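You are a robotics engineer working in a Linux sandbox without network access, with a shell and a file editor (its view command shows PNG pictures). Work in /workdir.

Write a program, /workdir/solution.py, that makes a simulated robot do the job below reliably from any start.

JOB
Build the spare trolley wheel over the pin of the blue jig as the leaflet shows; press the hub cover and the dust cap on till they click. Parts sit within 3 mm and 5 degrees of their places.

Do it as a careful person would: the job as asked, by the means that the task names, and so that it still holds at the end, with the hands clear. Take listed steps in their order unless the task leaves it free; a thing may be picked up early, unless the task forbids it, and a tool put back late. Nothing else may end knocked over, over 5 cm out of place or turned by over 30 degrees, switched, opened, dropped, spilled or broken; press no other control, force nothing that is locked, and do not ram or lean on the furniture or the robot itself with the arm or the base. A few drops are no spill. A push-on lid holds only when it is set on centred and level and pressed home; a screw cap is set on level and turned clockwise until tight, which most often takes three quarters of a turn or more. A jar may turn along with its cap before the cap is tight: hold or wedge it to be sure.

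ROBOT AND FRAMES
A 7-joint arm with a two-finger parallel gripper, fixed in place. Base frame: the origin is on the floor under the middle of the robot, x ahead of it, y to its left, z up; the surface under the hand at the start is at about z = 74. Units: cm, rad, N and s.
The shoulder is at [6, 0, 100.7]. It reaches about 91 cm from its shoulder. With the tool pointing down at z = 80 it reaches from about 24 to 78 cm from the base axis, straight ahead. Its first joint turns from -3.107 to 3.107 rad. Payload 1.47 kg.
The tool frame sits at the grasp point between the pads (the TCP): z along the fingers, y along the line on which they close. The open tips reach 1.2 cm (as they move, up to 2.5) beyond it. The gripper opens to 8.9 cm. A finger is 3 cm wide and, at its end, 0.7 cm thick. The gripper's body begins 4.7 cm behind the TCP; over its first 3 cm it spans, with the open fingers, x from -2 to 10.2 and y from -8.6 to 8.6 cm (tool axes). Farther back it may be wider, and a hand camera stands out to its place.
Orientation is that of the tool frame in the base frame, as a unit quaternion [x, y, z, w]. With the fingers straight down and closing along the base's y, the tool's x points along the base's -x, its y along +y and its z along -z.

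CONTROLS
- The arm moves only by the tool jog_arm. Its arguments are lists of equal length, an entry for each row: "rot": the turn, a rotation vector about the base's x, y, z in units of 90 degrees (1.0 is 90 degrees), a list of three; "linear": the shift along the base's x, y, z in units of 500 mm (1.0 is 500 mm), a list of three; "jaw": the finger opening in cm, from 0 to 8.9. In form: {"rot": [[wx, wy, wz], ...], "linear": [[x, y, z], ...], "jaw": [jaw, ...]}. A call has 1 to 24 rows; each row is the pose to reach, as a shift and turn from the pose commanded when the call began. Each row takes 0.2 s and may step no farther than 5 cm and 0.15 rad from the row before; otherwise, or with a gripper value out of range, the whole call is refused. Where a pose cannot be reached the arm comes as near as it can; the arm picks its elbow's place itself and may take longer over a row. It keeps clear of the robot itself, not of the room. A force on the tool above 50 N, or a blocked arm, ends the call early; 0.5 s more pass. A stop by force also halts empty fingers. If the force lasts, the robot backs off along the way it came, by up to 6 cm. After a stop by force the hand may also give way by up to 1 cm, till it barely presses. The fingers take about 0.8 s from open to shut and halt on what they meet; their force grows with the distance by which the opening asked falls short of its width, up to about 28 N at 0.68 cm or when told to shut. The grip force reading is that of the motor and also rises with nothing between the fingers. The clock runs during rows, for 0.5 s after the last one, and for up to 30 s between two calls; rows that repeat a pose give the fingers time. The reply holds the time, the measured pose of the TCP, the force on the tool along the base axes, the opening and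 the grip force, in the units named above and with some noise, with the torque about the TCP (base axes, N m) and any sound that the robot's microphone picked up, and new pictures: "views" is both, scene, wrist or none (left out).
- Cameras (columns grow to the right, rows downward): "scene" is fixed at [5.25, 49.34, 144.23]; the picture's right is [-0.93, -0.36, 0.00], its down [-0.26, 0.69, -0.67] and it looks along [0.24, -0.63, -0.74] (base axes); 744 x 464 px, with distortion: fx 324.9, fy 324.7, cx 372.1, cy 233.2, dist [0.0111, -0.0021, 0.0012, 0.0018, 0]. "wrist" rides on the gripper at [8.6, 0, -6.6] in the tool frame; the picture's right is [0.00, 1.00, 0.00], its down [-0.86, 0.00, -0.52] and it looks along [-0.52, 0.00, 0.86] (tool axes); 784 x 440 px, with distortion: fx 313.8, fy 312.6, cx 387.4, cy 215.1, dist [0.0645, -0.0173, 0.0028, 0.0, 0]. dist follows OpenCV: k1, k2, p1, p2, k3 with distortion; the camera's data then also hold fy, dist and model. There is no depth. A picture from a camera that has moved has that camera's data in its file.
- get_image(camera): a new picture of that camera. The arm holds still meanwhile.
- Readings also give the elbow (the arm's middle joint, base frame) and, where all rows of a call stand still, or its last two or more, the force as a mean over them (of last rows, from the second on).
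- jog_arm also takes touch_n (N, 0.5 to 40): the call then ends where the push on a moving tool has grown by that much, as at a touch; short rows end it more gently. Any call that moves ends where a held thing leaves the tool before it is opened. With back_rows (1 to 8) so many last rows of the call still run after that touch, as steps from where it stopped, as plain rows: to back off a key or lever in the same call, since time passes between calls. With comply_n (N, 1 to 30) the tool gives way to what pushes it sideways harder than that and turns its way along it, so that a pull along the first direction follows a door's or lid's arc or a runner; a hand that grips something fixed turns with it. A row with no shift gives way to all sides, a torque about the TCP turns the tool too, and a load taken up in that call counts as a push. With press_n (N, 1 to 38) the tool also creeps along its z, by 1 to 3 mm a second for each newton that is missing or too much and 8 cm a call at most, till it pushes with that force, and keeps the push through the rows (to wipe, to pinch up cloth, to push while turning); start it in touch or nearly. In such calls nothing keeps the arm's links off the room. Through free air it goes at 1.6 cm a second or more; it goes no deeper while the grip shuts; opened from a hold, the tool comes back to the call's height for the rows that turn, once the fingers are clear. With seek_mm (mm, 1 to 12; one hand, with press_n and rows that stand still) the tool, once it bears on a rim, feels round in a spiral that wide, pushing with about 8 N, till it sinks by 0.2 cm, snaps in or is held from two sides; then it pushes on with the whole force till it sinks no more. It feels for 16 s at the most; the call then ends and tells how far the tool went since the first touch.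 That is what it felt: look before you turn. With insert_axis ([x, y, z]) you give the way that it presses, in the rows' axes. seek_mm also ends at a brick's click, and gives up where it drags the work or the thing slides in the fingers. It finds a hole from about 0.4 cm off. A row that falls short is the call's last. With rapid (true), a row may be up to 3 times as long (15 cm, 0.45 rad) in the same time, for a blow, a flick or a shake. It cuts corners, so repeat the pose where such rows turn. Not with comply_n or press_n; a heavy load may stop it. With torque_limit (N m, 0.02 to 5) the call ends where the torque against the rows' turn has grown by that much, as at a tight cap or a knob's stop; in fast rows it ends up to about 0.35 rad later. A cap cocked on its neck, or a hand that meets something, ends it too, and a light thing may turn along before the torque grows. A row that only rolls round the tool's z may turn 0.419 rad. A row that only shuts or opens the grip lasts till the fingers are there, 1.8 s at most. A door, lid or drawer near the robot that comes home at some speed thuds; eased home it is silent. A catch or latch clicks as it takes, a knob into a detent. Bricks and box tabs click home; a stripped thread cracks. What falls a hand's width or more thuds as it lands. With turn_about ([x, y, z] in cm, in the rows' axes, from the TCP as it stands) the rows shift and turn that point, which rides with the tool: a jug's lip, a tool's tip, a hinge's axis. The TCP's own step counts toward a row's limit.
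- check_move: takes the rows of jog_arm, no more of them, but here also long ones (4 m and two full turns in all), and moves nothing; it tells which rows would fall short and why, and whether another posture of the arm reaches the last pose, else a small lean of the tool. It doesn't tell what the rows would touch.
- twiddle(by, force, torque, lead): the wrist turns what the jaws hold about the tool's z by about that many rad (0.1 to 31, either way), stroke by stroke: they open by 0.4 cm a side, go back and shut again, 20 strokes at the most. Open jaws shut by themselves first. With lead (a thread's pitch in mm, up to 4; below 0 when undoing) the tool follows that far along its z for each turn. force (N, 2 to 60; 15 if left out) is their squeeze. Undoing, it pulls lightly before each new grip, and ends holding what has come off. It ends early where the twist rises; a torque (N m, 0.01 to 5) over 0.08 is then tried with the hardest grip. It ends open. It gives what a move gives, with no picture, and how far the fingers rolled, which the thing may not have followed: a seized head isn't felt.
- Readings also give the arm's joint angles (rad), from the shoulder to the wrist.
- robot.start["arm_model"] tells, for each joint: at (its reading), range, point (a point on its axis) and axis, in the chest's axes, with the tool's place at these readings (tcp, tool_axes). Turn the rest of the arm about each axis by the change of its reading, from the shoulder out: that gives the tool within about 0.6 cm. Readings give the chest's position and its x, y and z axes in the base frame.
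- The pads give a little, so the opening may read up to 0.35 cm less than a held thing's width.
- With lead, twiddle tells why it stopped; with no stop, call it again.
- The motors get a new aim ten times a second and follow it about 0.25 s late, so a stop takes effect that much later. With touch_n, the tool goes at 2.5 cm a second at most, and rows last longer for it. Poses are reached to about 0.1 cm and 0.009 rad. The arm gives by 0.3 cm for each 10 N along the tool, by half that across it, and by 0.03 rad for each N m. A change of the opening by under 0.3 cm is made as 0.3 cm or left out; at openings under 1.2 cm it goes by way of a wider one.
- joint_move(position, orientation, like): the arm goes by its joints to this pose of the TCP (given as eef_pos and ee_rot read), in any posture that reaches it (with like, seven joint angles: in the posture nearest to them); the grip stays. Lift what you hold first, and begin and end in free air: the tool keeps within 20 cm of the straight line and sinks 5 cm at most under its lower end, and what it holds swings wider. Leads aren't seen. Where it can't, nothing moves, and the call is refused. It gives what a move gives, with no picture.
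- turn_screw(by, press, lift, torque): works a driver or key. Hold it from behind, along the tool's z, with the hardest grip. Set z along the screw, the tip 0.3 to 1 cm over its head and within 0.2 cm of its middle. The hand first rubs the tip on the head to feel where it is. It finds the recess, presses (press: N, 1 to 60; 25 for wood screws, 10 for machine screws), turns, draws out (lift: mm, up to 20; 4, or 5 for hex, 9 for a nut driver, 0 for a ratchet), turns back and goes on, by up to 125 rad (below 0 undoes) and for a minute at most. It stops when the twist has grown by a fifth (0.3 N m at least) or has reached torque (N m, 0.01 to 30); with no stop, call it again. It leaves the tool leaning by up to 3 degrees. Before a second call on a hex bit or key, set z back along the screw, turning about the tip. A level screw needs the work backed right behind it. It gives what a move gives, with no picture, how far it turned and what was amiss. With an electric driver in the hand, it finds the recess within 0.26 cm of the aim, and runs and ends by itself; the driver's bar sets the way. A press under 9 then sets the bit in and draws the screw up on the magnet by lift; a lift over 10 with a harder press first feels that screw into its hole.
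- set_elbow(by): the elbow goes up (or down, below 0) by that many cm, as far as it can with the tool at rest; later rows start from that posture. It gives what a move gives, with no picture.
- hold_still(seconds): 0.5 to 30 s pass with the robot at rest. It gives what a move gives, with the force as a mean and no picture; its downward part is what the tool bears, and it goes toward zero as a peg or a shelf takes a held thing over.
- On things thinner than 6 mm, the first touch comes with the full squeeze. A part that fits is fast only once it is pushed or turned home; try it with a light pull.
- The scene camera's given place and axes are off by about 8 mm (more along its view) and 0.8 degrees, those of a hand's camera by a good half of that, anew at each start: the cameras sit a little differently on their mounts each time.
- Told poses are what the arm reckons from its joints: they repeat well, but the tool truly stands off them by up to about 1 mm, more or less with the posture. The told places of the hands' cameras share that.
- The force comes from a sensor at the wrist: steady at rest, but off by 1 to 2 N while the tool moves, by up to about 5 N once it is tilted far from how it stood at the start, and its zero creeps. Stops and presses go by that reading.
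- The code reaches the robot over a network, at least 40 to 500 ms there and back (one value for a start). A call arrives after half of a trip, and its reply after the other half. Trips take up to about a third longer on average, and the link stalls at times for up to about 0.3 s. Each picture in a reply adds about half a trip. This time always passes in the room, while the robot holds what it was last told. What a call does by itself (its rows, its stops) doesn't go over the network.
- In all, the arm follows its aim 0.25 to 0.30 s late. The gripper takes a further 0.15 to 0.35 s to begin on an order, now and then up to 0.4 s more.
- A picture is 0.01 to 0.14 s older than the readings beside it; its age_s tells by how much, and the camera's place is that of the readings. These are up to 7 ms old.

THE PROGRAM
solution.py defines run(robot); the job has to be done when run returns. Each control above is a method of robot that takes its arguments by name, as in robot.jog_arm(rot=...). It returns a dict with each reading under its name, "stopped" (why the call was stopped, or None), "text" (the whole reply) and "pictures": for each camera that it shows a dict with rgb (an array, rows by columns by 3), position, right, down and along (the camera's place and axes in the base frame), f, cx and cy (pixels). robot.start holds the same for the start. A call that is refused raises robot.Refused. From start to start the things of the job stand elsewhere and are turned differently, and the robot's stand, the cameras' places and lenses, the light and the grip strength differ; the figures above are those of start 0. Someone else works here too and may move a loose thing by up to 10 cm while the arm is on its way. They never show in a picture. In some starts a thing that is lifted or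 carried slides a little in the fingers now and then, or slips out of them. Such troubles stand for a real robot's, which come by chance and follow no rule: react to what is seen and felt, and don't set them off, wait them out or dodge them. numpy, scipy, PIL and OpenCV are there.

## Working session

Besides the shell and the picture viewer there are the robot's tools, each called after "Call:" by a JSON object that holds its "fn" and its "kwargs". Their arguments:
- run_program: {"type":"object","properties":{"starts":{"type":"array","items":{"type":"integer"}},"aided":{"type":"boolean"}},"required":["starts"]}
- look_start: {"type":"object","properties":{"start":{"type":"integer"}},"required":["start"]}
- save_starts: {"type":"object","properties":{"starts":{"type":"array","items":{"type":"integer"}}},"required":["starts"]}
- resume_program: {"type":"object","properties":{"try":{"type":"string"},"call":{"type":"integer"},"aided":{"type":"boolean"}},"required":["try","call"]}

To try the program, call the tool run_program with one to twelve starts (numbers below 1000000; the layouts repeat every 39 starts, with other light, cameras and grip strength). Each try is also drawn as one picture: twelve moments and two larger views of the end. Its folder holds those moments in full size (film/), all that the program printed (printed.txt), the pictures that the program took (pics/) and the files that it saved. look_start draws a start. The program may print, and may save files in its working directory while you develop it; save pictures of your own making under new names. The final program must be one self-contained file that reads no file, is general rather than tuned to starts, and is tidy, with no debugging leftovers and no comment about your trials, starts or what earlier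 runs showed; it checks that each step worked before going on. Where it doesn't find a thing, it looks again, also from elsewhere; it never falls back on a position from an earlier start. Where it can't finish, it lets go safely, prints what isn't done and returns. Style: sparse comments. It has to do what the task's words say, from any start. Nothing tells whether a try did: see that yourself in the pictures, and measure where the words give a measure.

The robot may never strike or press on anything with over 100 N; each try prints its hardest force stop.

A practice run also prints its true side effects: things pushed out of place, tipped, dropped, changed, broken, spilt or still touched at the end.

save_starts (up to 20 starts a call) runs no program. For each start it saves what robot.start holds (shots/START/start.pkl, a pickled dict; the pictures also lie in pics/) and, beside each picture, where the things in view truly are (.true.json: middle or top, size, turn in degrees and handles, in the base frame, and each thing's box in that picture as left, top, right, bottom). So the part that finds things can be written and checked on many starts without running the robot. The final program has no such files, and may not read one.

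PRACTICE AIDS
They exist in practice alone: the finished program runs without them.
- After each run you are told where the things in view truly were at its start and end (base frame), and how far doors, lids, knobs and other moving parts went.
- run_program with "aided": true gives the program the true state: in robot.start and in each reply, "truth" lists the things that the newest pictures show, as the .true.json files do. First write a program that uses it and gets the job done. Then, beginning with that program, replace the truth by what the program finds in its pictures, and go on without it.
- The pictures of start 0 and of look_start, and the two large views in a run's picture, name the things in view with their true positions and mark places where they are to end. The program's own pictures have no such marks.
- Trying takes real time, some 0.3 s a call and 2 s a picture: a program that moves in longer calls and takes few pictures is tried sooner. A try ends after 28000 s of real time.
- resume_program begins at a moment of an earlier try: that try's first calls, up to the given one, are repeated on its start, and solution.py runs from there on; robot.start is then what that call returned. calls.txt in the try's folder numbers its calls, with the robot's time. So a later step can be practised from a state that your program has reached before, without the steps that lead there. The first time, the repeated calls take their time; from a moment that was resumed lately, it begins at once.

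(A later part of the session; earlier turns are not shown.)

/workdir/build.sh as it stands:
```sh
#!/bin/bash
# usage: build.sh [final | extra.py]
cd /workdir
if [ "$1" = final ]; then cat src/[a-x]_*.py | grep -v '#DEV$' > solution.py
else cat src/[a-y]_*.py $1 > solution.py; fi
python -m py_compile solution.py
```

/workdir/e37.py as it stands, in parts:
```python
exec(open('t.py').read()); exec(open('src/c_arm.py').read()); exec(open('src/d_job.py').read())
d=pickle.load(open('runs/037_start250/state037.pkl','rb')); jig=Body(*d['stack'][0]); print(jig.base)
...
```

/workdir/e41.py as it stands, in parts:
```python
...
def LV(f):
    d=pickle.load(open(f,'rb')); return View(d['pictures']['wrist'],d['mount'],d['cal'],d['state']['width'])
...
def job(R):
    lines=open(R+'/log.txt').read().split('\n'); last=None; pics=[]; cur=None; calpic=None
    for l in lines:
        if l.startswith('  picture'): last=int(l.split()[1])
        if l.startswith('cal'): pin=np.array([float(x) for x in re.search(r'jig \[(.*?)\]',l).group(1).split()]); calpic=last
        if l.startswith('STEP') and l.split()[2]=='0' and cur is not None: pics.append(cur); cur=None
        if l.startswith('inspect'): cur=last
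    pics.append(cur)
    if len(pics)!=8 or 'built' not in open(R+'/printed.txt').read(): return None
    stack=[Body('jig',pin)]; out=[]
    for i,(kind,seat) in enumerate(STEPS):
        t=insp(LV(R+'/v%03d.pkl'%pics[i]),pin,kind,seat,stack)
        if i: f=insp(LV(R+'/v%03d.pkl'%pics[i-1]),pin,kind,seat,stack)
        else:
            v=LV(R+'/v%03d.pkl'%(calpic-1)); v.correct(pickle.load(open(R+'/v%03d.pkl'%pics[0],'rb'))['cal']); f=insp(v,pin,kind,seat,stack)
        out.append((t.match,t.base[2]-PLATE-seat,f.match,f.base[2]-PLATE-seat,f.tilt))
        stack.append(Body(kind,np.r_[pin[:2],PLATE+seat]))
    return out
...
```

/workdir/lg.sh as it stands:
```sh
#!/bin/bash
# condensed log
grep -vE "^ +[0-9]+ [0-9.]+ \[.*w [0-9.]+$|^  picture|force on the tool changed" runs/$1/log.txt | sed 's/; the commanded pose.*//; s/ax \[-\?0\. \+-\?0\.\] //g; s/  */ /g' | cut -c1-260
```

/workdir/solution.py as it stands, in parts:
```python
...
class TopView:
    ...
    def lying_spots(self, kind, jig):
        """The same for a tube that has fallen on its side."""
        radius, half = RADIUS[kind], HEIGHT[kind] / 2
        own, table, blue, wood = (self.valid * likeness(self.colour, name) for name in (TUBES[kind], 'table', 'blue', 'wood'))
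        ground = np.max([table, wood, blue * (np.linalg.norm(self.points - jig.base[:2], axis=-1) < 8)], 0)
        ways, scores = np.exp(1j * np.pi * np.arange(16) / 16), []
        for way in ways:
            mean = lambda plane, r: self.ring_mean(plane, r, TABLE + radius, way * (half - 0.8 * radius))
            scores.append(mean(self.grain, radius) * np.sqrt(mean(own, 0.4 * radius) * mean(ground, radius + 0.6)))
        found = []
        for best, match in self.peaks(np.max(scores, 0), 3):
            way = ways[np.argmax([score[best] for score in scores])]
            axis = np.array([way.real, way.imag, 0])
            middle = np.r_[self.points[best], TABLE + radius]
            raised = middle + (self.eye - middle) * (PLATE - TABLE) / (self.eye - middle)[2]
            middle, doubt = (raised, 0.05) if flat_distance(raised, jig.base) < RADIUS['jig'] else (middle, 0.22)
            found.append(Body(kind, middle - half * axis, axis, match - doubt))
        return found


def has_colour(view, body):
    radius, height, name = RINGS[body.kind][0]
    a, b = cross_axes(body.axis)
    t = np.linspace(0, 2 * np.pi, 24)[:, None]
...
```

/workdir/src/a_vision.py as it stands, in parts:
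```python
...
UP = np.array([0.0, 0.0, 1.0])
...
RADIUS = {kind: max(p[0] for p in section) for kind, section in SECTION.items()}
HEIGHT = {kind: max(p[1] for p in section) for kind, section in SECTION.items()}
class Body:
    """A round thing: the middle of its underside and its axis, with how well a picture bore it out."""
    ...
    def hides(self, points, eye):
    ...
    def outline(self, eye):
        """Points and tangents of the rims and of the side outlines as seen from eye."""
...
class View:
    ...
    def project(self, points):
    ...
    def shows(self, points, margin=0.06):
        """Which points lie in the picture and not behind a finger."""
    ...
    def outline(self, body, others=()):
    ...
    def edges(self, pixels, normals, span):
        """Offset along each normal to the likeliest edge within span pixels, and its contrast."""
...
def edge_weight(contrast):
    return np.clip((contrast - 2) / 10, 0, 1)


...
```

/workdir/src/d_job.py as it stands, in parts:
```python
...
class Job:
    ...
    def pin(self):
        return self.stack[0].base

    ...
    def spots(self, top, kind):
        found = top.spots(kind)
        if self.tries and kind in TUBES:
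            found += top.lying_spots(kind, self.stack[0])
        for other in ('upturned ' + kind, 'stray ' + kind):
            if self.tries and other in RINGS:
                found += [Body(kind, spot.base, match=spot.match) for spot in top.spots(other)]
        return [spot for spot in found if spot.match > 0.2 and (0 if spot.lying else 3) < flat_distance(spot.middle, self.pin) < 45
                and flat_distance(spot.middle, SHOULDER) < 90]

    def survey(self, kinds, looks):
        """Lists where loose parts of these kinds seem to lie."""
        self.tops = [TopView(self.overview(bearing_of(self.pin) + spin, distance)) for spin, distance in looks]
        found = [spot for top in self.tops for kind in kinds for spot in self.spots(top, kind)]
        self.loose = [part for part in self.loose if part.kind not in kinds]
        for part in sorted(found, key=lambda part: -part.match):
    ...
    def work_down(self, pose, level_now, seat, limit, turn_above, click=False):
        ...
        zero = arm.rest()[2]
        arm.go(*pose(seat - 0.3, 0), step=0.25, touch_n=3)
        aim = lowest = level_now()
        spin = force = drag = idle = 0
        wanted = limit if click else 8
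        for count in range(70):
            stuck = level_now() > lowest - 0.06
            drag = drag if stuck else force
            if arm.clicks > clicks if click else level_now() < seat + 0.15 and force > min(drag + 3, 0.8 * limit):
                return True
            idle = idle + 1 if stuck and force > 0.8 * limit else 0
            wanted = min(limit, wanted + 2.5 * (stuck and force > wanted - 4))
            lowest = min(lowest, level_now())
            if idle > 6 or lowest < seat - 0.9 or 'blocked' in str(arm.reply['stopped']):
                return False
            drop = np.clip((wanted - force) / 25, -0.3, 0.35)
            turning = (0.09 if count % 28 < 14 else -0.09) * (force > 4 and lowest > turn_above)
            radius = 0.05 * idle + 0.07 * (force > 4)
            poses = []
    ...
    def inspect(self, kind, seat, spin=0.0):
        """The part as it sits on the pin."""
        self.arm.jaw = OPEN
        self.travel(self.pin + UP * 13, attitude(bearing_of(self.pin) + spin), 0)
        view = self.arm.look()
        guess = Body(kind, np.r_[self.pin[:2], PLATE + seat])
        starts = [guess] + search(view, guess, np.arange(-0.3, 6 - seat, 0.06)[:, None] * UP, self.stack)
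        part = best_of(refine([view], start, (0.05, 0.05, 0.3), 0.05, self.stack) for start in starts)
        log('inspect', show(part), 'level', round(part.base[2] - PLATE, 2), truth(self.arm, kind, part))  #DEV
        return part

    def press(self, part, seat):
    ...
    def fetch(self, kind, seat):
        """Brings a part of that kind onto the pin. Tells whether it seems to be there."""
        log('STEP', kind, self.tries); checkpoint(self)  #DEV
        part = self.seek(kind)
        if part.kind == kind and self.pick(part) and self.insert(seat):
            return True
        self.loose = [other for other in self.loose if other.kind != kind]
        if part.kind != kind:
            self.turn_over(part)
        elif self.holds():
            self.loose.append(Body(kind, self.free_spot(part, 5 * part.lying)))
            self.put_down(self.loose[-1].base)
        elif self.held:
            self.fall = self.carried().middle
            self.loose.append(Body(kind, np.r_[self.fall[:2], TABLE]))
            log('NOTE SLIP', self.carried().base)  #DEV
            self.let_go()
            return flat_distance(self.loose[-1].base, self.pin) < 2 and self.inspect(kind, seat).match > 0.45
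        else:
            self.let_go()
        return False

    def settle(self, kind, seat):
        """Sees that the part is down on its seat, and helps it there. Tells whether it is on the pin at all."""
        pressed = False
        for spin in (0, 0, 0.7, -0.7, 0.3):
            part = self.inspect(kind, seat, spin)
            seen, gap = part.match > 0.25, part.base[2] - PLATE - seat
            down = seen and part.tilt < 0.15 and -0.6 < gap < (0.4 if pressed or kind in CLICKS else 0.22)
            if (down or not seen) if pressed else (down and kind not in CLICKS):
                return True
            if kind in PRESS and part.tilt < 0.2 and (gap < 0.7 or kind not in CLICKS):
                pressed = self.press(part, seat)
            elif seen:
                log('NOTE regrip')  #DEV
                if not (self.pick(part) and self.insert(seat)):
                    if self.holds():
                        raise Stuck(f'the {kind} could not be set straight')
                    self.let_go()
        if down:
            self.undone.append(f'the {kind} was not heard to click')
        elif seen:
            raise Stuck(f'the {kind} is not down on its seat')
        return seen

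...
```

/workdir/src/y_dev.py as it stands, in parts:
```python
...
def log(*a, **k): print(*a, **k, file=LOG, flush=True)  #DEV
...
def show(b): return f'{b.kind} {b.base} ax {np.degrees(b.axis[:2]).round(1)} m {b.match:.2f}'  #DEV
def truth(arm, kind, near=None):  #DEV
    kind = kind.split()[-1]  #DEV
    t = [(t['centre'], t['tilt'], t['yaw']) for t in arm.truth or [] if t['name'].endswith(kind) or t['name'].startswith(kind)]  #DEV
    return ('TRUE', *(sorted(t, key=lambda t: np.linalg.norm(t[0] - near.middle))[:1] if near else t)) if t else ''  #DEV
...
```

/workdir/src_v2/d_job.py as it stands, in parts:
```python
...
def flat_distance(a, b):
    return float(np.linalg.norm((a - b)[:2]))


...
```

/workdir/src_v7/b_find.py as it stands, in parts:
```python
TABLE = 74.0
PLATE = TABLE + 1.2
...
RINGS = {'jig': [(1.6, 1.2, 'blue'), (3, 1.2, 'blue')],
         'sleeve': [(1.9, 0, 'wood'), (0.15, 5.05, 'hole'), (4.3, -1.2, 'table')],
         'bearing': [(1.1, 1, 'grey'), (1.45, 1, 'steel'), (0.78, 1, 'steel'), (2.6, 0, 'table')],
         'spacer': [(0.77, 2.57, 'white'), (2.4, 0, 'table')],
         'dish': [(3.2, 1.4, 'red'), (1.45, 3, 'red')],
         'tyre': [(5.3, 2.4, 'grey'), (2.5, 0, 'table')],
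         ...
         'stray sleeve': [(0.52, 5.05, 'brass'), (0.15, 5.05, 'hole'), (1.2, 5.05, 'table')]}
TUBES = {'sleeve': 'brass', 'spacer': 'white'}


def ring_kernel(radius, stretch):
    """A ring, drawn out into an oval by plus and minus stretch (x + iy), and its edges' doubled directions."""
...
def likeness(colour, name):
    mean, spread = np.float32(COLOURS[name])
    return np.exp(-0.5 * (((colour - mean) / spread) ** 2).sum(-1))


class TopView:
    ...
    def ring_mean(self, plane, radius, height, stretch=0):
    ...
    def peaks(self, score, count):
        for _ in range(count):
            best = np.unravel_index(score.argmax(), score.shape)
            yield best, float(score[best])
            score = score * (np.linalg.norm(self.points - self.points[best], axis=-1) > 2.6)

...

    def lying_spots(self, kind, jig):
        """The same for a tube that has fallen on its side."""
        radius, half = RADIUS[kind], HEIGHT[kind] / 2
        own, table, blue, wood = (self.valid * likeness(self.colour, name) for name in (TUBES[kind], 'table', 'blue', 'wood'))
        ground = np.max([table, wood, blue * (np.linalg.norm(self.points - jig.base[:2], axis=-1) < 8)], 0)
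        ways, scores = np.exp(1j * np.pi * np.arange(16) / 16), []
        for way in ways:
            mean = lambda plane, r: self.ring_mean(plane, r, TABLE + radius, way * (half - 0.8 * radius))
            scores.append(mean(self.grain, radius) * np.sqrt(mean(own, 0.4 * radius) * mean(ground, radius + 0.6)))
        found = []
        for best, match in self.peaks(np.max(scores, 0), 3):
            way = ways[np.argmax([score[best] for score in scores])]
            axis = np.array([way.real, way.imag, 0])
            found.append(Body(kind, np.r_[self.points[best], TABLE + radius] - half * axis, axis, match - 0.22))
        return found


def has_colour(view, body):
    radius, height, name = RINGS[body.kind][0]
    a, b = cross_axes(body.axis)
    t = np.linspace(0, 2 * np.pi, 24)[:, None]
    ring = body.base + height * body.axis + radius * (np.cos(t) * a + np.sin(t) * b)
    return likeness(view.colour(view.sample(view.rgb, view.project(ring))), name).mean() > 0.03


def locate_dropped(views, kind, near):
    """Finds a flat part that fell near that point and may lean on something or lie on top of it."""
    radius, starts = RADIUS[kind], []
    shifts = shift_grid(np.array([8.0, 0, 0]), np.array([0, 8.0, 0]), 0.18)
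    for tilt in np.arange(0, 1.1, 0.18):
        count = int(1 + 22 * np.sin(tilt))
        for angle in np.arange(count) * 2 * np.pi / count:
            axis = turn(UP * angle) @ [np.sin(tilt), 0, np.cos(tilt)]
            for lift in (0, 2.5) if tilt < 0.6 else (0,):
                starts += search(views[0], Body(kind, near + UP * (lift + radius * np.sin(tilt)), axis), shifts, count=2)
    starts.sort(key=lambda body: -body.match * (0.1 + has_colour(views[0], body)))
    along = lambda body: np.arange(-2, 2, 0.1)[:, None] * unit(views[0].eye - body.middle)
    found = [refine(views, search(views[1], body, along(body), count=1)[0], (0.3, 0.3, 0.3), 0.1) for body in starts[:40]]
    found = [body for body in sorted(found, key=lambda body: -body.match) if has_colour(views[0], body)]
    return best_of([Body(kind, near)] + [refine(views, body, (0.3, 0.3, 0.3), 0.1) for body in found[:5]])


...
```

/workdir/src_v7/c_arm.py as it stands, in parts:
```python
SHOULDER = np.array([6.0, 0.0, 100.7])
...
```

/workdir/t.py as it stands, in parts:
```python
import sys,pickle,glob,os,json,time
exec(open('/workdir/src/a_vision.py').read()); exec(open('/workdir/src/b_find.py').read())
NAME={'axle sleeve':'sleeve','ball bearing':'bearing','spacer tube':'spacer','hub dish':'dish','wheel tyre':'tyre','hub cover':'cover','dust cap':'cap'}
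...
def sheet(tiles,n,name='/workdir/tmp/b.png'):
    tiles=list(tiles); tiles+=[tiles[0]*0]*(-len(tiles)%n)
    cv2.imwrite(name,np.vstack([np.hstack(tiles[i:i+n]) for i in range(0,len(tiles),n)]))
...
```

View /workdir/tmp/b.png

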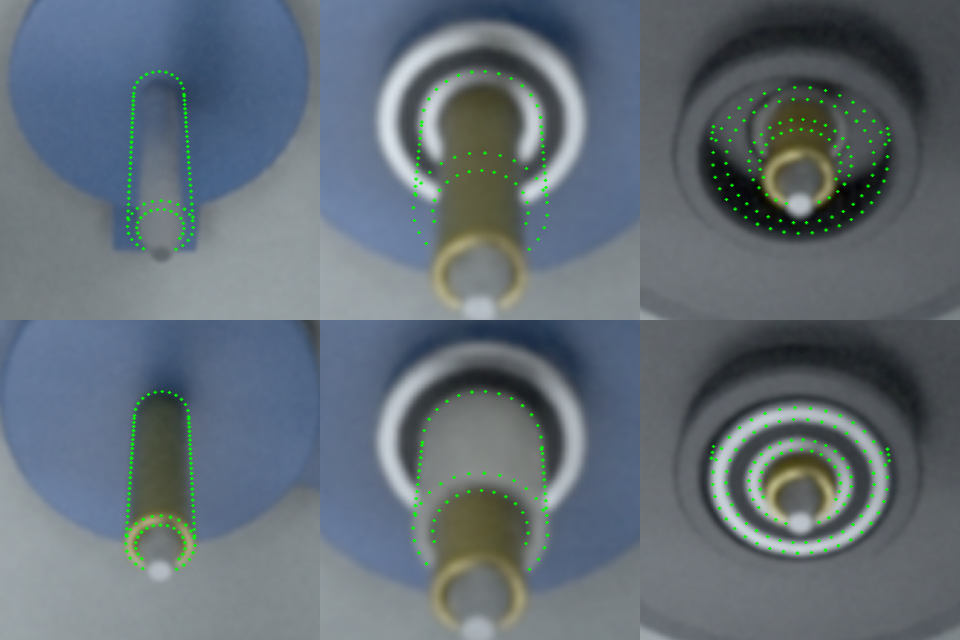

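```bash
cd /workdir && cp -r src src_v9 && python - <<'EOF'
import re
p='src/b_find.py'; s=open(p).read()
s=s.replace('''            middle = np.r_[self.points[best], TABLE + radius]
            raised = middle + (self.eye - middle) * (PLATE - TABLE) / (self.eye - middle)[2]
            middle, doubt = (raised, 0.05) if flat_distance(raised, jig.base) < RADIUS['jig'] else (middle, 0.22)
            found.append(Body(kind, middle - half * axis, axis, match - doubt))
        return found
''','''            middle = np.r_[self.points[best], TABLE + radius]
            shift = self.plate_shift(middle, jig)
            found.append(Body(kind, middle + shift - half * axis, axis, match - (0.05 if shift.any() else 0.22)))
        return found

    def plate_shift(self, point, jig):
        """How much nearer the camera a point of a thing is, if the thing rests on the jig's plate and not on the table."""
        shift = (self.eye - point) * (PLATE - TABLE) / (self.eye - point)[2]
        return shift * (flat_distance(point + shift, jig.base) < RADIUS['jig'])
''')
s=s.replace('''def locate_dropped(views''','''def uncovered(view, part, stack):
    """How clearly those edges of the stack show that the part would hide."""
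    points, normals = map(np.vstack, zip(*(view.outline(body, stack) for body in stack)))
    pixels, own = view.project(points), view.project(view.outline(part, stack)[0])
    hidden = part.hides(points, view.eye) & (np.linalg.norm(pixels[:, None] - own, axis=-1) > 3).all(1)
    if hidden.sum() < 5:
        return 0.0
    offset, contrast = view.edges(pixels[hidden], normals[hidden], 1.3)
    return np.mean(edge_weight(contrast) * np.exp(-0.5 * offset ** 2))


def locate_dropped(views''')
open(p,'w').write(s)
p='src/d_job.py'; s=open(p).read()
s=s.replace('''        if self.tries and kind in TUBES:
            found += top.lying_spots(kind, self.stack[0])
        for other in ('upturned ' + kind, 'stray ' + kind):
            if self.tries and other in RINGS:
                found += [Body(kind, spot.base, match=spot.match) for spot in top.spots(other)]
        return [spot for spot in found if spot.match > 0.2 and (0 if spot.lying else 3) < flat_distance(spot.middle, self.pin) < 45
                and flat_distance(spot.middle, SHOULDER) < 90]
''','''        for other in ('upturned ' + kind, 'stray ' + kind):
            if self.tries and other in RINGS:
                found += [Body(kind, spot.base, match=spot.match) for spot in top.spots(other)]
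        nearest = 3
        if self.tries and kind in TUBES:
            for spot in found:
                spot.base += (spot.base[2] < PLATE) * top.plate_shift(spot.base + UP * HEIGHT[kind], self.stack[0])
            found, nearest = found + top.lying_spots(kind, self.stack[0]), 0.7
        return [spot for spot in found if spot.match > 0.2 and nearest < flat_distance(spot.middle, self.pin) < 45
                and flat_distance(spot.middle, SHOULDER) < 90]
''')
s=s.replace('''        log('inspect', show(part), 'level', round(part.base[2] - PLATE, 2), truth(self.arm, kind, part))  #DEV
        return part
''','''        log('inspect', show(part), 'level', round(part.base[2] - PLATE, 2), 'unc %.2f' % uncovered(view, part, self.stack), truth(self.arm, kind, part))  #DEV
        # The bare pin has nearly the sleeve's outline.
        if part.match < max(uncovered(view, part, self.stack), 0.42 if kind == 'sleeve' else 0.25):
            part.match = 0.0
        return part
''')
s=s.replace('''"""The part as it sits on the pin."""''','''"""The part as it sits on the pin; its match is 0 where it does not show there."""''')
s=s.replace("self.inspect(kind, seat).match > 0.45","self.inspect(kind, seat).match > 0.32")
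s=s.replace("seen, gap = part.match > 0.25, part","seen, gap = part.match > 0, part")
s=s.replace('''force > min(drag + 3, 0.8 * limit):
                return True
''','''force > min(drag + 3, 0.8 * limit):
                return click or level_now() > seat - 0.6
''')
open(p,'w').write(s)
EOF
./build.sh; ./lg.sh 040_start301 | tail -32; grep -h "^pressed" runs/03[3-9]_*/log.txt | awk '{print $2,$3}' | sort | uniq -c | sort -k2,2 -k3,3n | tr '\n' ';'
```

```text
close 0.68 bearing [63.23 20.22 74. ] m 0.56
hover bearing [63.21 20.18 74. ] m 0.66 lean 0.00 ('TRUE', ([63.2, 20.2, 74.5], 0, 47.0))
sight bearing [62.95 5.81 83. ] ax [-0. -0.3] m 0.00 | bearing [62.94 5.82 83. ] ax [-0.6 -0. ] m 0.67 [62.93 5.82 83.5 ] ('TRUE', ([62.9, 5.9, 83.5], 0, 33.0))
NOTE turn 4.93
NOTE turn 4.94
NOTE turn 4.92
lowered to 4.45
inspect bearing [65.5 5.94 79.75] ax [-0.5 -0.9] m 0.62 level 4.55 ('TRUE', ([65.4, 6.0, 80.2], 0, 53.0))
pressed True 0.02 [-3.74 -1. 17.44]
inspect bearing [65.5 5.98 75.21] ax [-0.8 -0.8] m 0.61 level 0.01 ('TRUE', ([65.5, 6.0, 75.7], 0, 54.0))
STEP spacer 0
close 0.42 spacer [65.14 -5.67 74. ] m 0.60
close 0.27 spacer [ 52.67 -24.95 74. ] m 0.28
close 0.22 spacer [ 55.44 -23.8 74. ] ax [ 0. -0.] m 0.26
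hover spacer [65.1 -5.69 73.99] ax [ 0. -0.] m 0.52 lean -0.00 ('TRUE', ([65.1, -5.6, 75.3], 0, 35.0))
DROP spacer [-1.96 -1.54 9.08]
NOTE SLIP [63.46 4.48 83.07]
STEP spacer 1
loose bearing [ 74. -24.] 0.67; spacer [59. 1.] 0.43; spacer [ 52. -25.] 0.32; spacer [ 58. -24.] 0.26;
close 0.26 spacer [ 52.15 -25.59 74. ] m 0.26
close 0.21 spacer [ 58.11 -24.76 74. ] m 0.28
close 0.28 spacer [ 52.43 -25.53 74. ] m 0.32
loose bearing [ 74. -24.] 0.67; spacer [58. 2.] 0.37; spacer [ 52. -26.] 0.31; spacer [77. 43.] 0.27; spacer [ 58. -24.] 0.24;
close 0.2 spacer [57.83 2.08 74. ] m 0.15
close 0.23 spacer [ 52.09 -25.62 74. ] ax [ 0. -0.] m 0.26
close 0.2 spacer [ 58.09 -24.76 74. ] m 0.20
close 0.27 spacer [78.97 45.2 74. ] m 0.21
loose bearing [ 74. -24.] 0.67; spacer [79. 45.] 0.31; spacer [58. 2.] 0.30; spacer [89. 24.] 0.21;
close 0.36 spacer [91.65 26.4 74. ] ax [ 0. -0.] m 0.30
close 0.27 spacer [81.79 41.57 74. ] m 0.13
close 0.24 spacer [81.79 45.29 74. ] ax [ 0. -0.] m 0.15
close 0.26 spacer [81.43 45.71 74.9 ] ax [-10.4 56.4] m 0.25
      1 True -0.09;      2 True 0.0;      2 True 0.01;      3 True 0.02;      1 True 0.04;      1 True 0.12;      1 True 1.45;      1 True 1.8;      1 True 1.84;      1 True 1.92;      1 True 1.94;      2 True 2.0;      1 True 2.01;      2 True 2.02;      3 True 2.03;      3 True 2.04;      3 True 2.06;      1 True 2.07;      3 True 2.08;      2 True 2.1;      2 True 2.11;      2 True 2.12;      1 True 2.13;      1 True 2.17;      2 True 2.18;      1 True 3.48;      1 True 3.56;      2 True 3.59;      1 True 3.6;      1 True 3.65;      8 True 3.66;      7 True 3.67;      8 True 3.68;      6 True 3.69;      6 True 3.7;      5 True 3.71;      2 True 3.72;      4 True 3.73;      3 True 3.74;      4 True 3.75;
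```

```bash
cd /workdir && grep -nE "picture|^STEP|^close" runs/040_start301/log.txt | cut -c1-100 | tail -32; cat > e43.py <<'EOF'
from e41 import *
R='runs/040_start301/'
n=len(glob.glob(R+'v*.pkl'))
tiles=[]
for i in range(n-18,n):
    v=LV(R+'v%03d.pkl'%i); b=Body('spacer',[58.1,1.6,75.6])
    if v.shows(b.middle[None])[0]:
        px=v.project(b.middle); k=3
        A=np.array([[k,0,160-k*px[0]],[0,k,160-k*px[1]]]); im=cv2.warpAffine((255*(v.rgb[:,:,::-1]/255.)**.6).astype(np.uint8),A,(320,320),flags=cv2.INTER_CUBIC)
        cv2.putText(im,str(i),(5,20),0,.6,(0,255,0)); tiles.append(im)
sheet(tiles[:8],4)
EOF
python e43.py
```

```text
149:close 0.27 spacer [ 52.67 -24.95  74.  ] ax [-0.  0.] m 0.28
150:close 0.22 spacer [ 55.44 -23.8   74.  ] ax [ 0. -0.] m 0.26
153:  picture 24
166:STEP spacer 1
169:  picture 25
171:  picture 26
173:  picture 27
176:  picture 28
178:  picture 29
179:close 0.26 spacer [ 52.15 -25.59  74.  ] ax [-0.  0.] m 0.26
180:close 0.21 spacer [ 58.11 -24.76  74.  ] ax [0. 0.] m 0.28
182:  picture 30
183:close 0.28 spacer [ 52.43 -25.53  74.  ] ax [-0.  0.] m 0.32
185:  picture 31
187:  picture 32
189:  picture 33
192:  picture 34
193:close 0.2 spacer [57.83  2.08 74.  ] ax [0. 0.] m 0.15
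195:  picture 35
196:close 0.23 spacer [ 52.09 -25.62  74.  ] ax [ 0. -0.] m 0.26
197:close 0.2 spacer [ 58.09 -24.76  74.  ] ax [0. 0.] m 0.20
200:  picture 36
201:close 0.27 spacer [78.97 45.2  74.  ] ax [-0. -0.] m 0.21
203:  picture 37
205:  picture 38
208:  picture 39
210:  picture 40
212:  picture 41
213:close 0.36 spacer [91.65 26.4  74.  ] ax [ 0. -0.] m 0.30
214:close 0.27 spacer [81.79 41.57 74.  ] ax [-0. -0.] m 0.13
215:close 0.24 spacer [81.79 45.29 74.  ] ax [ 0. -0.] m 0.15
216:close 0.26 spacer [81.43 45.71 74.9 ] ax [-10.4  56.4] m 0.25
```

View /workdir/tmp/b.png

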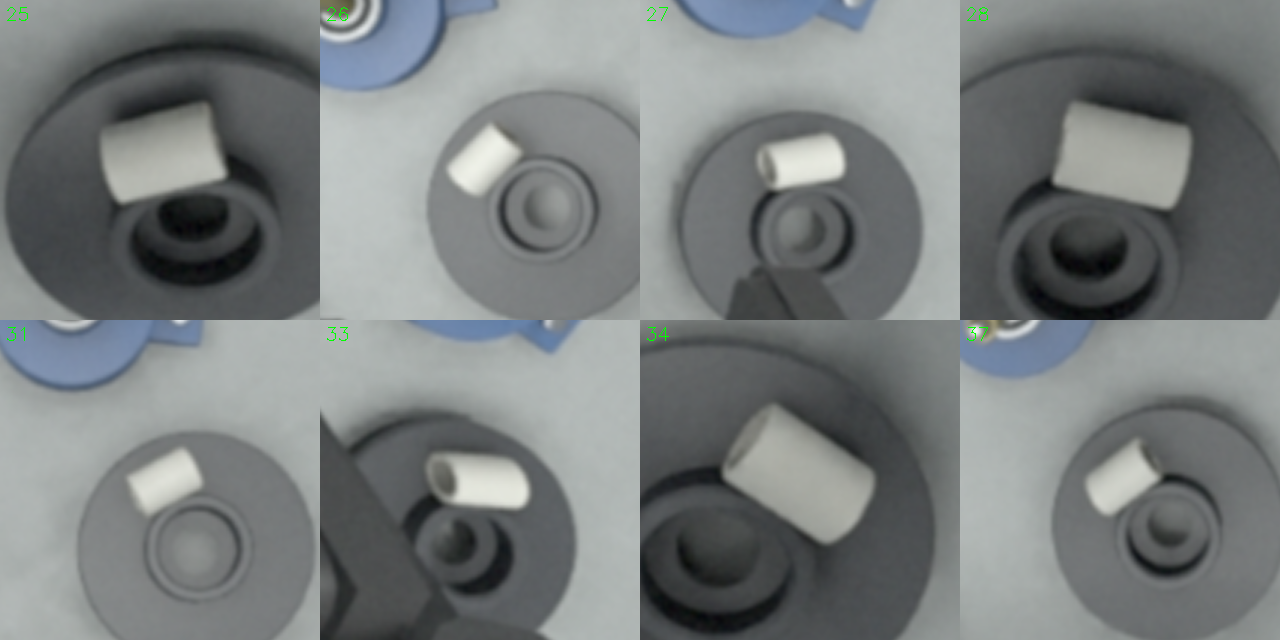

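```bash
cd /workdir && python - <<'EOF'
p='src/b_find.py'; s=open(p).read()
s=s.replace('''TUBES = {'sleeve': 'brass', 'spacer': 'white'}
''','''TUBES = {'sleeve': 'brass', 'spacer': 'white'}
# Things that a fallen tube may come to rest on, with the height of their flat face.
LEDGE = {'jig': 1.2, 'cover': 1.58, 'dish': 0.7}
''')
a=s.index("    def lying_spots"); b=s.index("def has_colour")
s=s[:a]+'''    def lying_spots(self, kind, ledges):
        """The same for a tube that has fallen on its side."""
        radius, half = RADIUS[kind], HEIGHT[kind] / 2
        shade = lambda name: self.valid * likeness(self.colour, name)
        near = lambda body: np.linalg.norm(self.points - body.base[:2], axis=-1) < 8
        own = shade(TUBES[kind])
        ground = np.max([shade('table'), shade('wood'), *(shade(RINGS[body.kind][0][2]) * near(body) for body in ledges)], 0)
        ways, scores = np.exp(1j * np.pi * np.arange(16) / 16), []
        for way in ways:
            mean = lambda plane, r: self.ring_mean(plane, r, TABLE + radius, way * (half - 0.8 * radius))
            scores.append(mean(self.grain, radius) * np.sqrt(mean(own, 0.4 * radius) * mean(ground, radius + 0.6)))
        found = []
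        for best, match in self.peaks(np.max(scores, 0), 3):
            way = ways[np.argmax([score[best] for score in scores])]
            axis = np.array([way.real, way.imag, 0])
            middle = np.r_[self.points[best], TABLE + radius]
            shift = self.ledge_shift(middle, ledges)
            found.append(Body(kind, middle + shift - half * axis, axis, match - (0.05 if shift.any() else 0.22)))
        return found

    def ledge_shift(self, point, ledges):
        """How much nearer the camera a tube's point is where the tube rests on one of these, not on the table."""
        for body in ledges:
            shift = (self.eye - point) * LEDGE[body.kind] / (self.eye - point)[2]
            if flat_distance(point + shift, body.base) < RADIUS[body.kind]:
                return shift
        return np.zeros(3)


'''+s[b:]
open(p,'w').write(s)
p='src/d_job.py'; s=open(p).read()
s=s.replace('''            for spot in found:
                spot.base += (spot.base[2] < PLATE) * top.plate_shift(spot.base + UP * HEIGHT[kind], self.stack[0])
            found, nearest = found + top.lying_spots(kind, self.stack[0]), 0.7
''','''            ledges = [body for body in self.stack + self.loose if body.kind in LEDGE and body.match > 0.3]
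            for spot in found:
                spot.base += (spot.base[2] < PLATE) * top.ledge_shift(spot.base + UP * HEIGHT[kind], ledges)
            found, nearest = found + top.lying_spots(kind, ledges), 0.7
''')
open(p,'w').write(s)
EOF
./build.sh; cat x10.py; ls runs/040_start301/*.pkl | grep state; grep -E "^loose" runs/040_start301/log.txt | head -1;  grep -E "^loose" runs/040_start306/log.txt | head -1; sed -n 1,3p runs/040_start301/calls.txt
```

```text
def run(robot):
    job = revive(robot, STATE)
    job.tries = 1
    job.survey(list(dict(STEPS)), ((0.25, 57), (-0.25, 57)))
    kind, seat = STEPS[len(job.stack) - 1]
    while not (job.fetch(kind, seat) and job.settle(kind, seat)) and job.tries < 9:
        job.tries += 1
    print('tries', job.tries)
runs/040_start301/state023.pkl
runs/040_start301/state037.pkl
runs/040_start301/state060.pkl
runs/040_start301/state116.pkl
runs/040_start301/state130.pkl
loose spacer [65. -6.] 0.80; bearing [63. 20.] 0.75; bearing [ 74. -24.] 0.67; sleeve [ 68. -13.] 0.49; spacer [77. 43.] 0.28; spacer [79. 45.] 0.27; spacer [ 58. -24.] 0.24; spacer [90. 24.] 0.20;
loose bearing [45. 11.] 0.81; bearing [54.  9.] 0.75; spacer [59.  7.] 0.70; sleeve [70.  7.] 0.50; spacer [72. 53.] 0.29; sleeve [64. -1.] 0.29; bearing [67. 48.] 0.27; spacer [88. 10.] 0.22; spacer [90.  5.] 0.21; spacer [ 54. -14.] 0.21; spacer [71.  4.] 0.21;
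1 3.8 s joint_move
2 4.2 s get_image
3 6.5 s jog_arm
```

```bash
cd /workdir && (echo; echo "STATE='/workdir/runs/040_start301/state130.pkl'"; cat x10.py) > tmp/x.py && ./build.sh tmp/x.py; sed -n 128,132p runs/040_start301/calls.txt
```

```text
128 258.5 s jog_arm
129 260.3 s jog_arm
130 261.9 s jog_arm
131 263.9 s jog_arm
132 265.7 s jog_arm
```

Call:
{"fn": "resume_program", "kwargs": {"try": "040_start301", "call": 130, "aided": true}}

```text
start 301: the program ran to its end; ended at 411 s after 58 calls; force stops 0; side effects: none; picture: runs/041_start301/film.png
truly, at the start (base frame, cm): axle sleeve middle [67.7, -12.6, 77.7], turned -67.0 degrees; ball bearing middle [63.2, 20.2, 74.5], turned 47.0 degrees; spacer tube middle [65.1, -5.6, 75.3], turned 35.0 degrees; hub dish middle [76.4, 9.1, 75.5], turned 180.0 degrees; wheel tyre middle [49.6, 16.4, 75.2], turned 151.0 degrees; ball bearing middle [74.0, -23.5, 74.5], turned -171.0 degrees; hub cover middle [55.5, -0.1, 75.3], turned 77.0 degrees; dust cap middle [77.0, -12.6, 74.6], turned 152.0 degrees; retaining ring middle [58.0, 38.3, 74.6], turned 90.0 degrees; retaining ring middle [57.5, 45.5, 74.6], turned 90.0 degrees; retaining ring middle [65.2, 38.0, 74.6], turned 90.0 degrees
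truly, at the end (base frame, cm): axle sleeve middle [65.5, 6.0, 77.8], turned -36.0 degrees; ball bearing middle [65.6, 6.1, 75.7], turned 90.0 degrees; spacer tube middle [65.6, 6.1, 77.5], turned -95.0 degrees; hub dish middle [76.4, 9.1, 75.5], turned 180.0 degrees; wheel tyre middle [49.6, 16.4, 75.2], turned 151.0 degrees; ball bearing middle [74.0, -23.5, 74.5], turned -171.0 degrees; hub cover middle [55.5, -0.2, 75.3], turned 78.0 degrees; dust cap middle [77.0, -12.6, 74.6], turned 152.0 degrees; peg block middle [67.7, -12.6, 75.3], turned -67.0 degrees; wheel leaflet middle [96.4, 6.0, 87.3], turned -90.0 degrees; retaining ring middle [65.2, 38.0, 74.6], turned 90.0 degrees; thumb nut middle [72.2, 38.2, 74.8], turned 90.0 degrees; retaining ring middle [58.0, 38.3, 74.6], turned 90.0 degrees; cable carton middle [54.5, -25.8, 74.8], turned -93.0 degrees; thumb nut middle [79.0, 37.8, 74.8], turned 90.0 degrees; retaining ring middle [64.8, 45.3, 74.6], turned 90.0 degrees
truly, parts that move: flat brown box left back ear turns from 90 (shut) to 0 (open) degrees: 0 at the start, 0 to 0 on the way, 0 at the end; flat brown box left lid wing turns from 90 (shut) to 0 (open) degrees: 0 at the start, 0 to 0 on the way, 0 at the end; flat brown box left side turns from 90 (shut) to 0 (open) degrees: 0 at the start, 0 to 0 on the way, 0 at the end; flat brown box left front ear turns from 90 (shut) to 0 (open) degrees: -0 at the start, -0 to -0 on the way, -0 at the end; flat brown box lid turns from 90 (shut) to 0 (open) degrees: -0 at the start, -0 to -0 on the way, -0 at the end; flat brown box lid flap turns from 90 (shut) to 0 (open) degrees: 0 at the start, 0 to 0 on the way, 0 at the end
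tries 2
```

```bash
cd /workdir && ./lg.sh 041_start301 | grep -v ' Q ' | head -30; (echo; echo "STATE='/workdir/runs/040_start306/state037.pkl'"; cat x10.py) > tmp/x.py && ./build.sh tmp/x.py
```

```text
loose cap [ 77. -13.] 0.95; dish [76. 9.] 0.81; bearing [ 74. -24.] 0.65; cover [56. 0.] 0.51; tyre [50. 17.] 0.42; cover [51. 15.] 0.39; spacer [58. 2.] 0.37; bearing [80. 45.] 0.33; spacer [ 52. -25.] 0.31; spacer [77. 43.] 0.28; bearing [72. 38.] 0.26; spac
STEP spacer 1
close 0.34 spacer [58.76 0.49 76.49] ax [-31.8 47.6] m 0.53
fallen spacer [58.77 0.44 76.49] ax [-31.3 48. ] m 0.51 [58.07 1.51 76.49] 90 ('TRUE', ([58.1, 1.6, 76.5], 90, 34.0))
hover spacer [58.73 0.51 76.5 ] ax [-31.3 48. ] m 0.59 lean 0.00 ('TRUE', ([58.1, 1.6, 76.5], 90, 34.0))
NOTE ends
spot [20.68 64.3 20.36]
STEP spacer 2
close 0.29 spacer [63.27 21.69 74. ] m 0.21
close 0.37 spacer [63.85 19.94 74.9 ] ax [-32.4 47.3] m 0.61
fallen spacer [63.78 19.94 74.9 ] ax [-30.5 48.5] m 0.62 [63.09 21.03 74.9 ] 90 ('TRUE', ([63.1, 21.0, 74.9], 90, 35.0))
hover spacer [63.79 19.96 74.89] ax [-33. 46.8] m 0.59 lean -0.45 ('TRUE', ([63.1, 21.0, 74.9], 90, 35.0))
sight spacer [63.56 5.85 83.03] ax [-0. -0.1] m 0.00 | spacer [63.61 5.84 83.02] ax [-0.9 0.3] m 0.83 [63.59 5.84 84.31] ('TRUE', ([63.6, 5.9, 84.3], 179, -137.0))
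lowered to 1.5
worked to 1.49
inspect spacer [65.61 5.98 76.13] ax [-4.5 0. ] m 0.60 level 0.93 unc 0.17 ('TRUE', ([65.6, 6.1, 77.5], 180, -95.0))
```

Call:
{"fn": "resume_program", "kwargs": {"try": "040_start306", "call": 37, "aided": true}}

```text
start 306: the program ran to its end; ended at 160 s after 31 calls; force stops 0; side effects: none; picture: runs/042_start306/film.png
truly, at the start (base frame, cm): axle sleeve middle [70.1, 6.6, 77.7], turned -121.0 degrees; ball bearing middle [53.5, 9.2, 74.5], turned -141.0 degrees; spacer tube middle [59.5, 6.5, 75.3], turned 7.0 degrees; hub dish middle [70.6, 23.2, 75.5], turned -6.0 degrees; wheel tyre middle [43.7, 27.6, 75.2], turned -103.0 degrees; ball bearing middle [45.1, 10.9, 74.5], turned -147.0 degrees; hub cover middle [43.4, -3.3, 75.3], turned 30.0 degrees; dust cap middle [63.6, -1.8, 74.6], turned 113.0 degrees; ink carton middle [36.0, -15.6, 74.9], turned -86.0 degrees; cable carton middle [49.5, -15.8, 74.8], turned -93.0 degrees; peg block middle [70.1, 6.6, 75.3], turned -121.0 degrees
truly, at the end (base frame, cm): axle sleeve middle [60.5, 16.0, 77.7], turned -54.0 degrees; ball bearing middle [53.5, 9.2, 74.5], turned -141.0 degrees; spacer tube middle [59.5, 6.5, 75.3], turned 7.0 degrees; hub dish middle [70.6, 23.2, 75.5], turned -6.0 degrees; wheel tyre middle [43.7, 27.6, 75.2], turned -103.0 degrees; ball bearing middle [45.1, 10.9, 74.5], turned -147.0 degrees; hub cover middle [43.4, -3.3, 75.3], turned 30.0 degrees; dust cap middle [63.6, -1.8, 74.6], turned 113.0 degrees; peg block middle [70.1, 6.6, 75.3], turned -121.0 degrees; wheel leaflet middle [90.0, 16.8, 87.3], turned -91.0 degrees; retaining ring middle [60.2, 48.0, 74.6], turned 90.0 degrees; thumb nut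 middle [67.2, 48.2, 74.8], turned 90.0 degrees; retaining ring middle [53.0, 48.3, 74.6], turned 90.0 degrees; cable carton middle [49.5, -15.8, 74.8], turned -93.0 degrees; thumb nut middle [74.0, 47.8, 74.8], turned 90.0 degrees; retaining ring middle [59.8, 55.3, 74.6], turned 90.0 degrees
truly, parts that move: flat brown box left back ear turns from 90 (shut) to 0 (open) degrees: 0 at the start, 0 to 0 on the way, 0 at the end; flat brown box left lid wing turns from 90 (shut) to 0 (open) degrees: 0 at the start, 0 to 0 on the way, 0 at the end; flat brown box left side turns from 90 (shut) to 0 (open) degrees: 0 at the start, 0 to 0 on the way, 0 at the end; flat brown box left front ear turns from 90 (shut) to 0 (open) degrees: -0 at the start, -0 to -0 on the way, -0 at the end
tries 2
```

```bash
cd /workdir && ./lg.sh 042_start306 | grep -v ' Q ' | head -30; (echo; echo "STATE='/workdir/runs/040_start306/state078.pkl'"; sed 's/job.tries = 1/job.tries = 1; job.stack.pop(); print(job.settle("sleeve", 0))/' x10.py) > tmp/x.py && ./build.sh tmp/x.py
```

```text
loose cap [64. -2.] 0.81; spacer [59. 7.] 0.79; dish [71. 23.] 0.75; bearing [54. 9.] 0.69; tyre [44. 28.] 0.61; cover [45. 26.] 0.37; spacer [72. 53.] 0.31; sleeve [61. 14.] 0.30; bearing [67. 48.] 0.26; spacer [ 50. -14.] 0.24; cap [89. 17.] 0.22; spacer [90
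STEP sleeve 1
close 0.21 sleeve [59.75 6.5 74. ] m 0.26
loose cap [64. -2.] 0.81; spacer [59. 7.] 0.79; dish [71. 23.] 0.75; bearing [54. 9.] 0.69; tyre [44. 28.] 0.61; cover [45. 26.] 0.37; spacer [72. 53.] 0.31; bearing [67. 48.] 0.26; spacer [ 50. -14.] 0.24; cap [89. 17.] 0.22; spacer [90. 5.] 0.21; cover [85. 
close 0.36 sleeve [61.55 13.61 75.2 ] m 0.46
close 0.24 sleeve [59.37 8.42 74. ] m 0.22
hover sleeve [61.5 13.8 75.19] ax [ 0. -0.] m 0.60 lean 0.00 ('TRUE', ([61.5, 13.8, 77.7], 0, -128.0))
sight sleeve [58.98 15.5 82.96] ax [-0.1 -0. ] m 0.00 | sleeve [58.96 15.49 82.97] ax [0.3 0.4] m 0.69 [58.97 15.5 85.51] ('TRUE', ([59.0, 15.5, 85.5], 0, -45.0))
lowered to -0.02
inspect sleeve [60.46 16. 75.09] ax [0.2 0.4] m 0.71 level -0.11 unc 0.11 ('TRUE', ([60.5, 16.0, 77.7], 0, -54.0))
```

Call:
{"fn": "resume_program", "kwargs": {"try": "040_start306", "call": 78, "aided": true}}

```text
start 306: the program ran to its end; ended at 388 s after 88 calls; force stops 0; side effects: none; picture: runs/043_start306/film.png
truly, at the start (base frame, cm): axle sleeve middle [70.1, 6.6, 77.7], turned -121.0 degrees; ball bearing middle [53.5, 9.2, 74.5], turned -141.0 degrees; spacer tube middle [59.5, 6.5, 75.3], turned 7.0 degrees; hub dish middle [70.6, 23.2, 75.5], turned -6.0 degrees; wheel tyre middle [43.7, 27.6, 75.2], turned -103.0 degrees; ball bearing middle [45.1, 10.9, 74.5], turned -147.0 degrees; hub cover middle [43.4, -3.3, 75.3], turned 30.0 degrees; dust cap middle [63.6, -1.8, 74.6], turned 113.0 degrees; ink carton middle [36.0, -15.6, 74.9], turned -86.0 degrees; cable carton middle [49.5, -15.8, 74.8], turned -93.0 degrees; peg block middle [70.1, 6.6, 75.3], turned -121.0 degrees
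truly, at the end (base frame, cm): axle sleeve middle [65.6, 19.0, 74.6], turned 65.0 degrees; ball bearing middle [53.5, 9.2, 74.5], turned -141.0 degrees; spacer tube middle [59.5, 6.5, 75.3], turned 7.0 degrees; hub dish middle [70.8, 23.5, 75.5], turned -6.0 degrees; wheel tyre middle [43.7, 27.6, 75.2], turned -103.0 degrees; ball bearing middle [45.1, 10.9, 74.5], turned -147.0 degrees; hub cover middle [43.4, -3.3, 75.3], turned 30.0 degrees; dust cap middle [63.6, -1.8, 74.6], turned 113.0 degrees; peg block middle [70.1, 6.6, 75.3], turned -121.0 degrees; wheel leaflet middle [90.0, 16.8, 87.3], turned -91.0 degrees; thumb nut middle [67.2, 48.2, 74.8], turned 90.0 degrees; thumb nut middle [74.0, 47.8, 74.8], turned 90.0 degrees; retaining ring middle [60.2, 48.0, 74.6], turned 90.0 degrees; retaining ring middle [53.0, 48.3, 74.6], turned 90.0 degrees; retaining ring middle [67.0, 55.4, 74.6], turned 90.0 degrees; steel ball middle [74.5, 55.3, 75.9], turned 90.0 degrees
truly, parts that move: flat brown box left lid wing turns from 90 (shut) to 0 (open) degrees: 0 at the start, 0 to 0 on the way, 0 at the end; flat brown box left back ear turns from 90 (shut) to 0 (open) degrees: 0 at the start, 0 to 0 on the way, 0 at the end; flat brown box left side turns from 90 (shut) to 0 (open) degrees: 0 at the start, 0 to 0 on the way, 0 at the end; flat brown box left front ear turns from 90 (shut) to 0 (open) degrees: -0 at the start, -0 to -0 on the way, -0 at the end
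False
tries 9
```

```bash
cd /workdir && ./lg.sh 043_start306 | grep -v ' Q ' | head -40
```

```text
inspect sleeve [60.36 16.01 75.35] ax [2.3 0. ] m 0.12 level 0.15 unc 0.84 ('TRUE', ([65.6, 19.0, 74.6], 90, 65.0))
inspect sleeve [60.38 16.09 75.28] ax [ 1.5 -1. ] m 0.11 level 0.08 unc 0.84 ('TRUE', ([65.6, 19.0, 74.6], 90, 65.0))
inspect sleeve [60.3 16.03 75.31] ax [ 2.6 -0.1] m 0.16 level 0.11 unc 0.66 ('TRUE', ([65.6, 19.0, 74.6], 90, 65.0))
inspect sleeve [60.41 16.08 75.48] ax [ 1.4 -1.8] m 0.12 level 0.28 unc 0.96 ('TRUE', ([65.6, 19.0, 74.6], 90, 65.0))
inspect sleeve [60.47 15.98 74.85] ax [0.2 0.4] m 0.13 level -0.35 unc 0.79 ('TRUE', ([65.6, 19.0, 74.6], 90, 65.0))
loose bearing [45. 11.] 0.82; cap [63. -2.] 0.80; tyre [44. 28.] 0.78; dish [71. 23.] 0.76; bearing [54. 9.] 0.74; spacer [59. 7.] 0.72; cover [44. -3.] 0.52; sleeve [68. 18.] 0.38; spacer [72. 53.] 0.28; bearing [67. 48.] 0.27; cap [89. 17.] 0.23; spacer [ 54
STEP sleeve 1
close 0.25 sleeve [61.42 8.56 74. ] m 0.24
close 0.27 sleeve [67.9 17.93 74.59] ax [-52.1 23.8] m 0.69
fallen sleeve [67.83 17.86 74.59] ax [-51.6 24.9] m 0.72 [65.55 18.97 74.59] 90 ('TRUE', ([65.6, 19.0, 74.6], 90, 65.0))
hover sleeve [67.84 17.98 74.59] ax [-52.1 23.8] m 0.70 lean -0.35 ('TRUE', ([65.6, 19.0, 74.6], 90, 65.0))
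STEP sleeve 2
loose bearing [45. 11.] 0.82; cap [63. -2.] 0.80; tyre [44. 28.] 0.78; dish [71. 23.] 0.76; bearing [54. 9.] 0.74; spacer [59. 7.] 0.72; cover [44. -3.] 0.52; spacer [72. 53.] 0.28; bearing [67. 48.] 0.27; cap [89. 17.] 0.23; spacer [ 54. -14.] 0.23; spacer [8
close 0.24 sleeve [60.85 9.21 74. ] m 0.24
close 0.28 sleeve [67.85 17.94 74.59] ax [-52. 24.] m 0.65
fallen sleeve [67.87 17.93 74.59] ax [-52.1 23.8] m 0.66 [65.56 18.99 74.59] 90 ('TRUE', ([65.6, 19.0, 74.6], 90, 65.0))
hover sleeve [67.9 17.95 74.58] ax [-52.2 23.6] m 0.66 lean 0.00 ('TRUE', ([65.6, 19.0, 74.6], 90, 65.0))
STEP sleeve 4
loose bearing [45. 11.] 0.82; cap [63. -2.] 0.80; tyre [44. 28.] 0.78; dish [71. 23.] 0.76; bearing [54. 9.] 0.74; spacer [59. 7.] 0.72; cover [44. -3.] 0.52; spacer [72. 53.] 0.28; bearing [67. 48.] 0.27; cap [89. 17.] 0.23; spacer [ 54. -14.] 0.23; spacer [8
close 0.22 sleeve [60.93 7.48 74. ] m 0.18
close 0.34 sleeve [67.92 17.91 74.6 ] ax [-52.2 23.7] m 0.76
fallen sleeve [67.96 17.87 74.6 ] ax [-52.2 23.7] m 0.68 [65.65 18.92 74.6 ] 90 ('TRUE', ([65.6, 19.0, 74.6], 90, 65.0))
 129 286.8 [65. 19.5 87.05] F [ 0.1 -0.4 0.4] w 2.76 out of reach, approached as far as the arm can: row 23 (row 23: joint 7 at its end (1 is at the shoulder); short by 0.1 cm and 0.07 rad)
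 131 290.3 [65. 19.67 87.04] F [-0.1 -0.5 0.3] w 3.96 out of reach, approached as far as the arm can: row 1 (row 1: joint 7 at its end (1 is at the shoulder); short by 0.8 cm and 0.122 rad)
STEP sleeve 6
loose bearing [45. 11.] 0.82; cap [63. -2.] 0.80; tyre [44. 28.] 0.78; dish [71. 23.] 0.76; bearing [54. 9.] 0.74; spacer [59. 7.] 0.72; cover [44. -3.] 0.52; spacer [72. 53.] 0.28; bearing [67. 48.] 0.27; cap [89. 17.] 0.23; spacer [ 54. -14.] 0.23; spacer [8
close 0.27 sleeve [61.18 8.57 74. ] ax [ 0. -0.] m 0.24
close 0.26 sleeve [67.9 17.92 74.6 ] ax [-52.1 23.9] m 0.74
fallen sleeve [67.88 17.9 74.6 ] ax [-52. 24.1] m 0.75 [65.57 18.97 74.6 ] 90 ('TRUE', ([65.6, 19.0, 74.6], 90, 65.0))
hover sleeve [67.88 17.92 74.58] ax [-51.8 24.4] m 0.69 lean 0.00 ('TRUE', ([65.6, 19.0, 74.6], 90, 65.0))
STEP sleeve 8
loose bearing [45. 11.] 0.82; cap [63. -2.] 0.80; tyre [44. 28.] 0.78; dish [71. 23.] 0.76; bearing [54. 9.] 0.74; spacer [59. 7.] 0.72; cover [44. -3.] 0.52; spacer [72. 53.] 0.28; bearing [67. 48.] 0.27; cap [89. 17.] 0.23; spacer [ 54. -14.] 0.23; spacer [8
close 0.25 sleeve [60.78 9.19 74. ] ax [ 0. -0.] m 0.28
close 0.28 sleeve [67.84 17.97 74.59] ax [-52.2 23.6] m 0.70
fallen sleeve [67.86 17.95 74.59] ax [-52.1 23.9] m 0.67 [65.55 19.01 74.59] 90 ('TRUE', ([65.6, 19.0, 74.6], 90, 65.0))
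hover sleeve [67.82 17.96 74.59] ax [-52.2 23.7] m 0.66 lean -0.35 ('TRUE', ([65.6, 19.0, 74.6], 90, 65.0))
```

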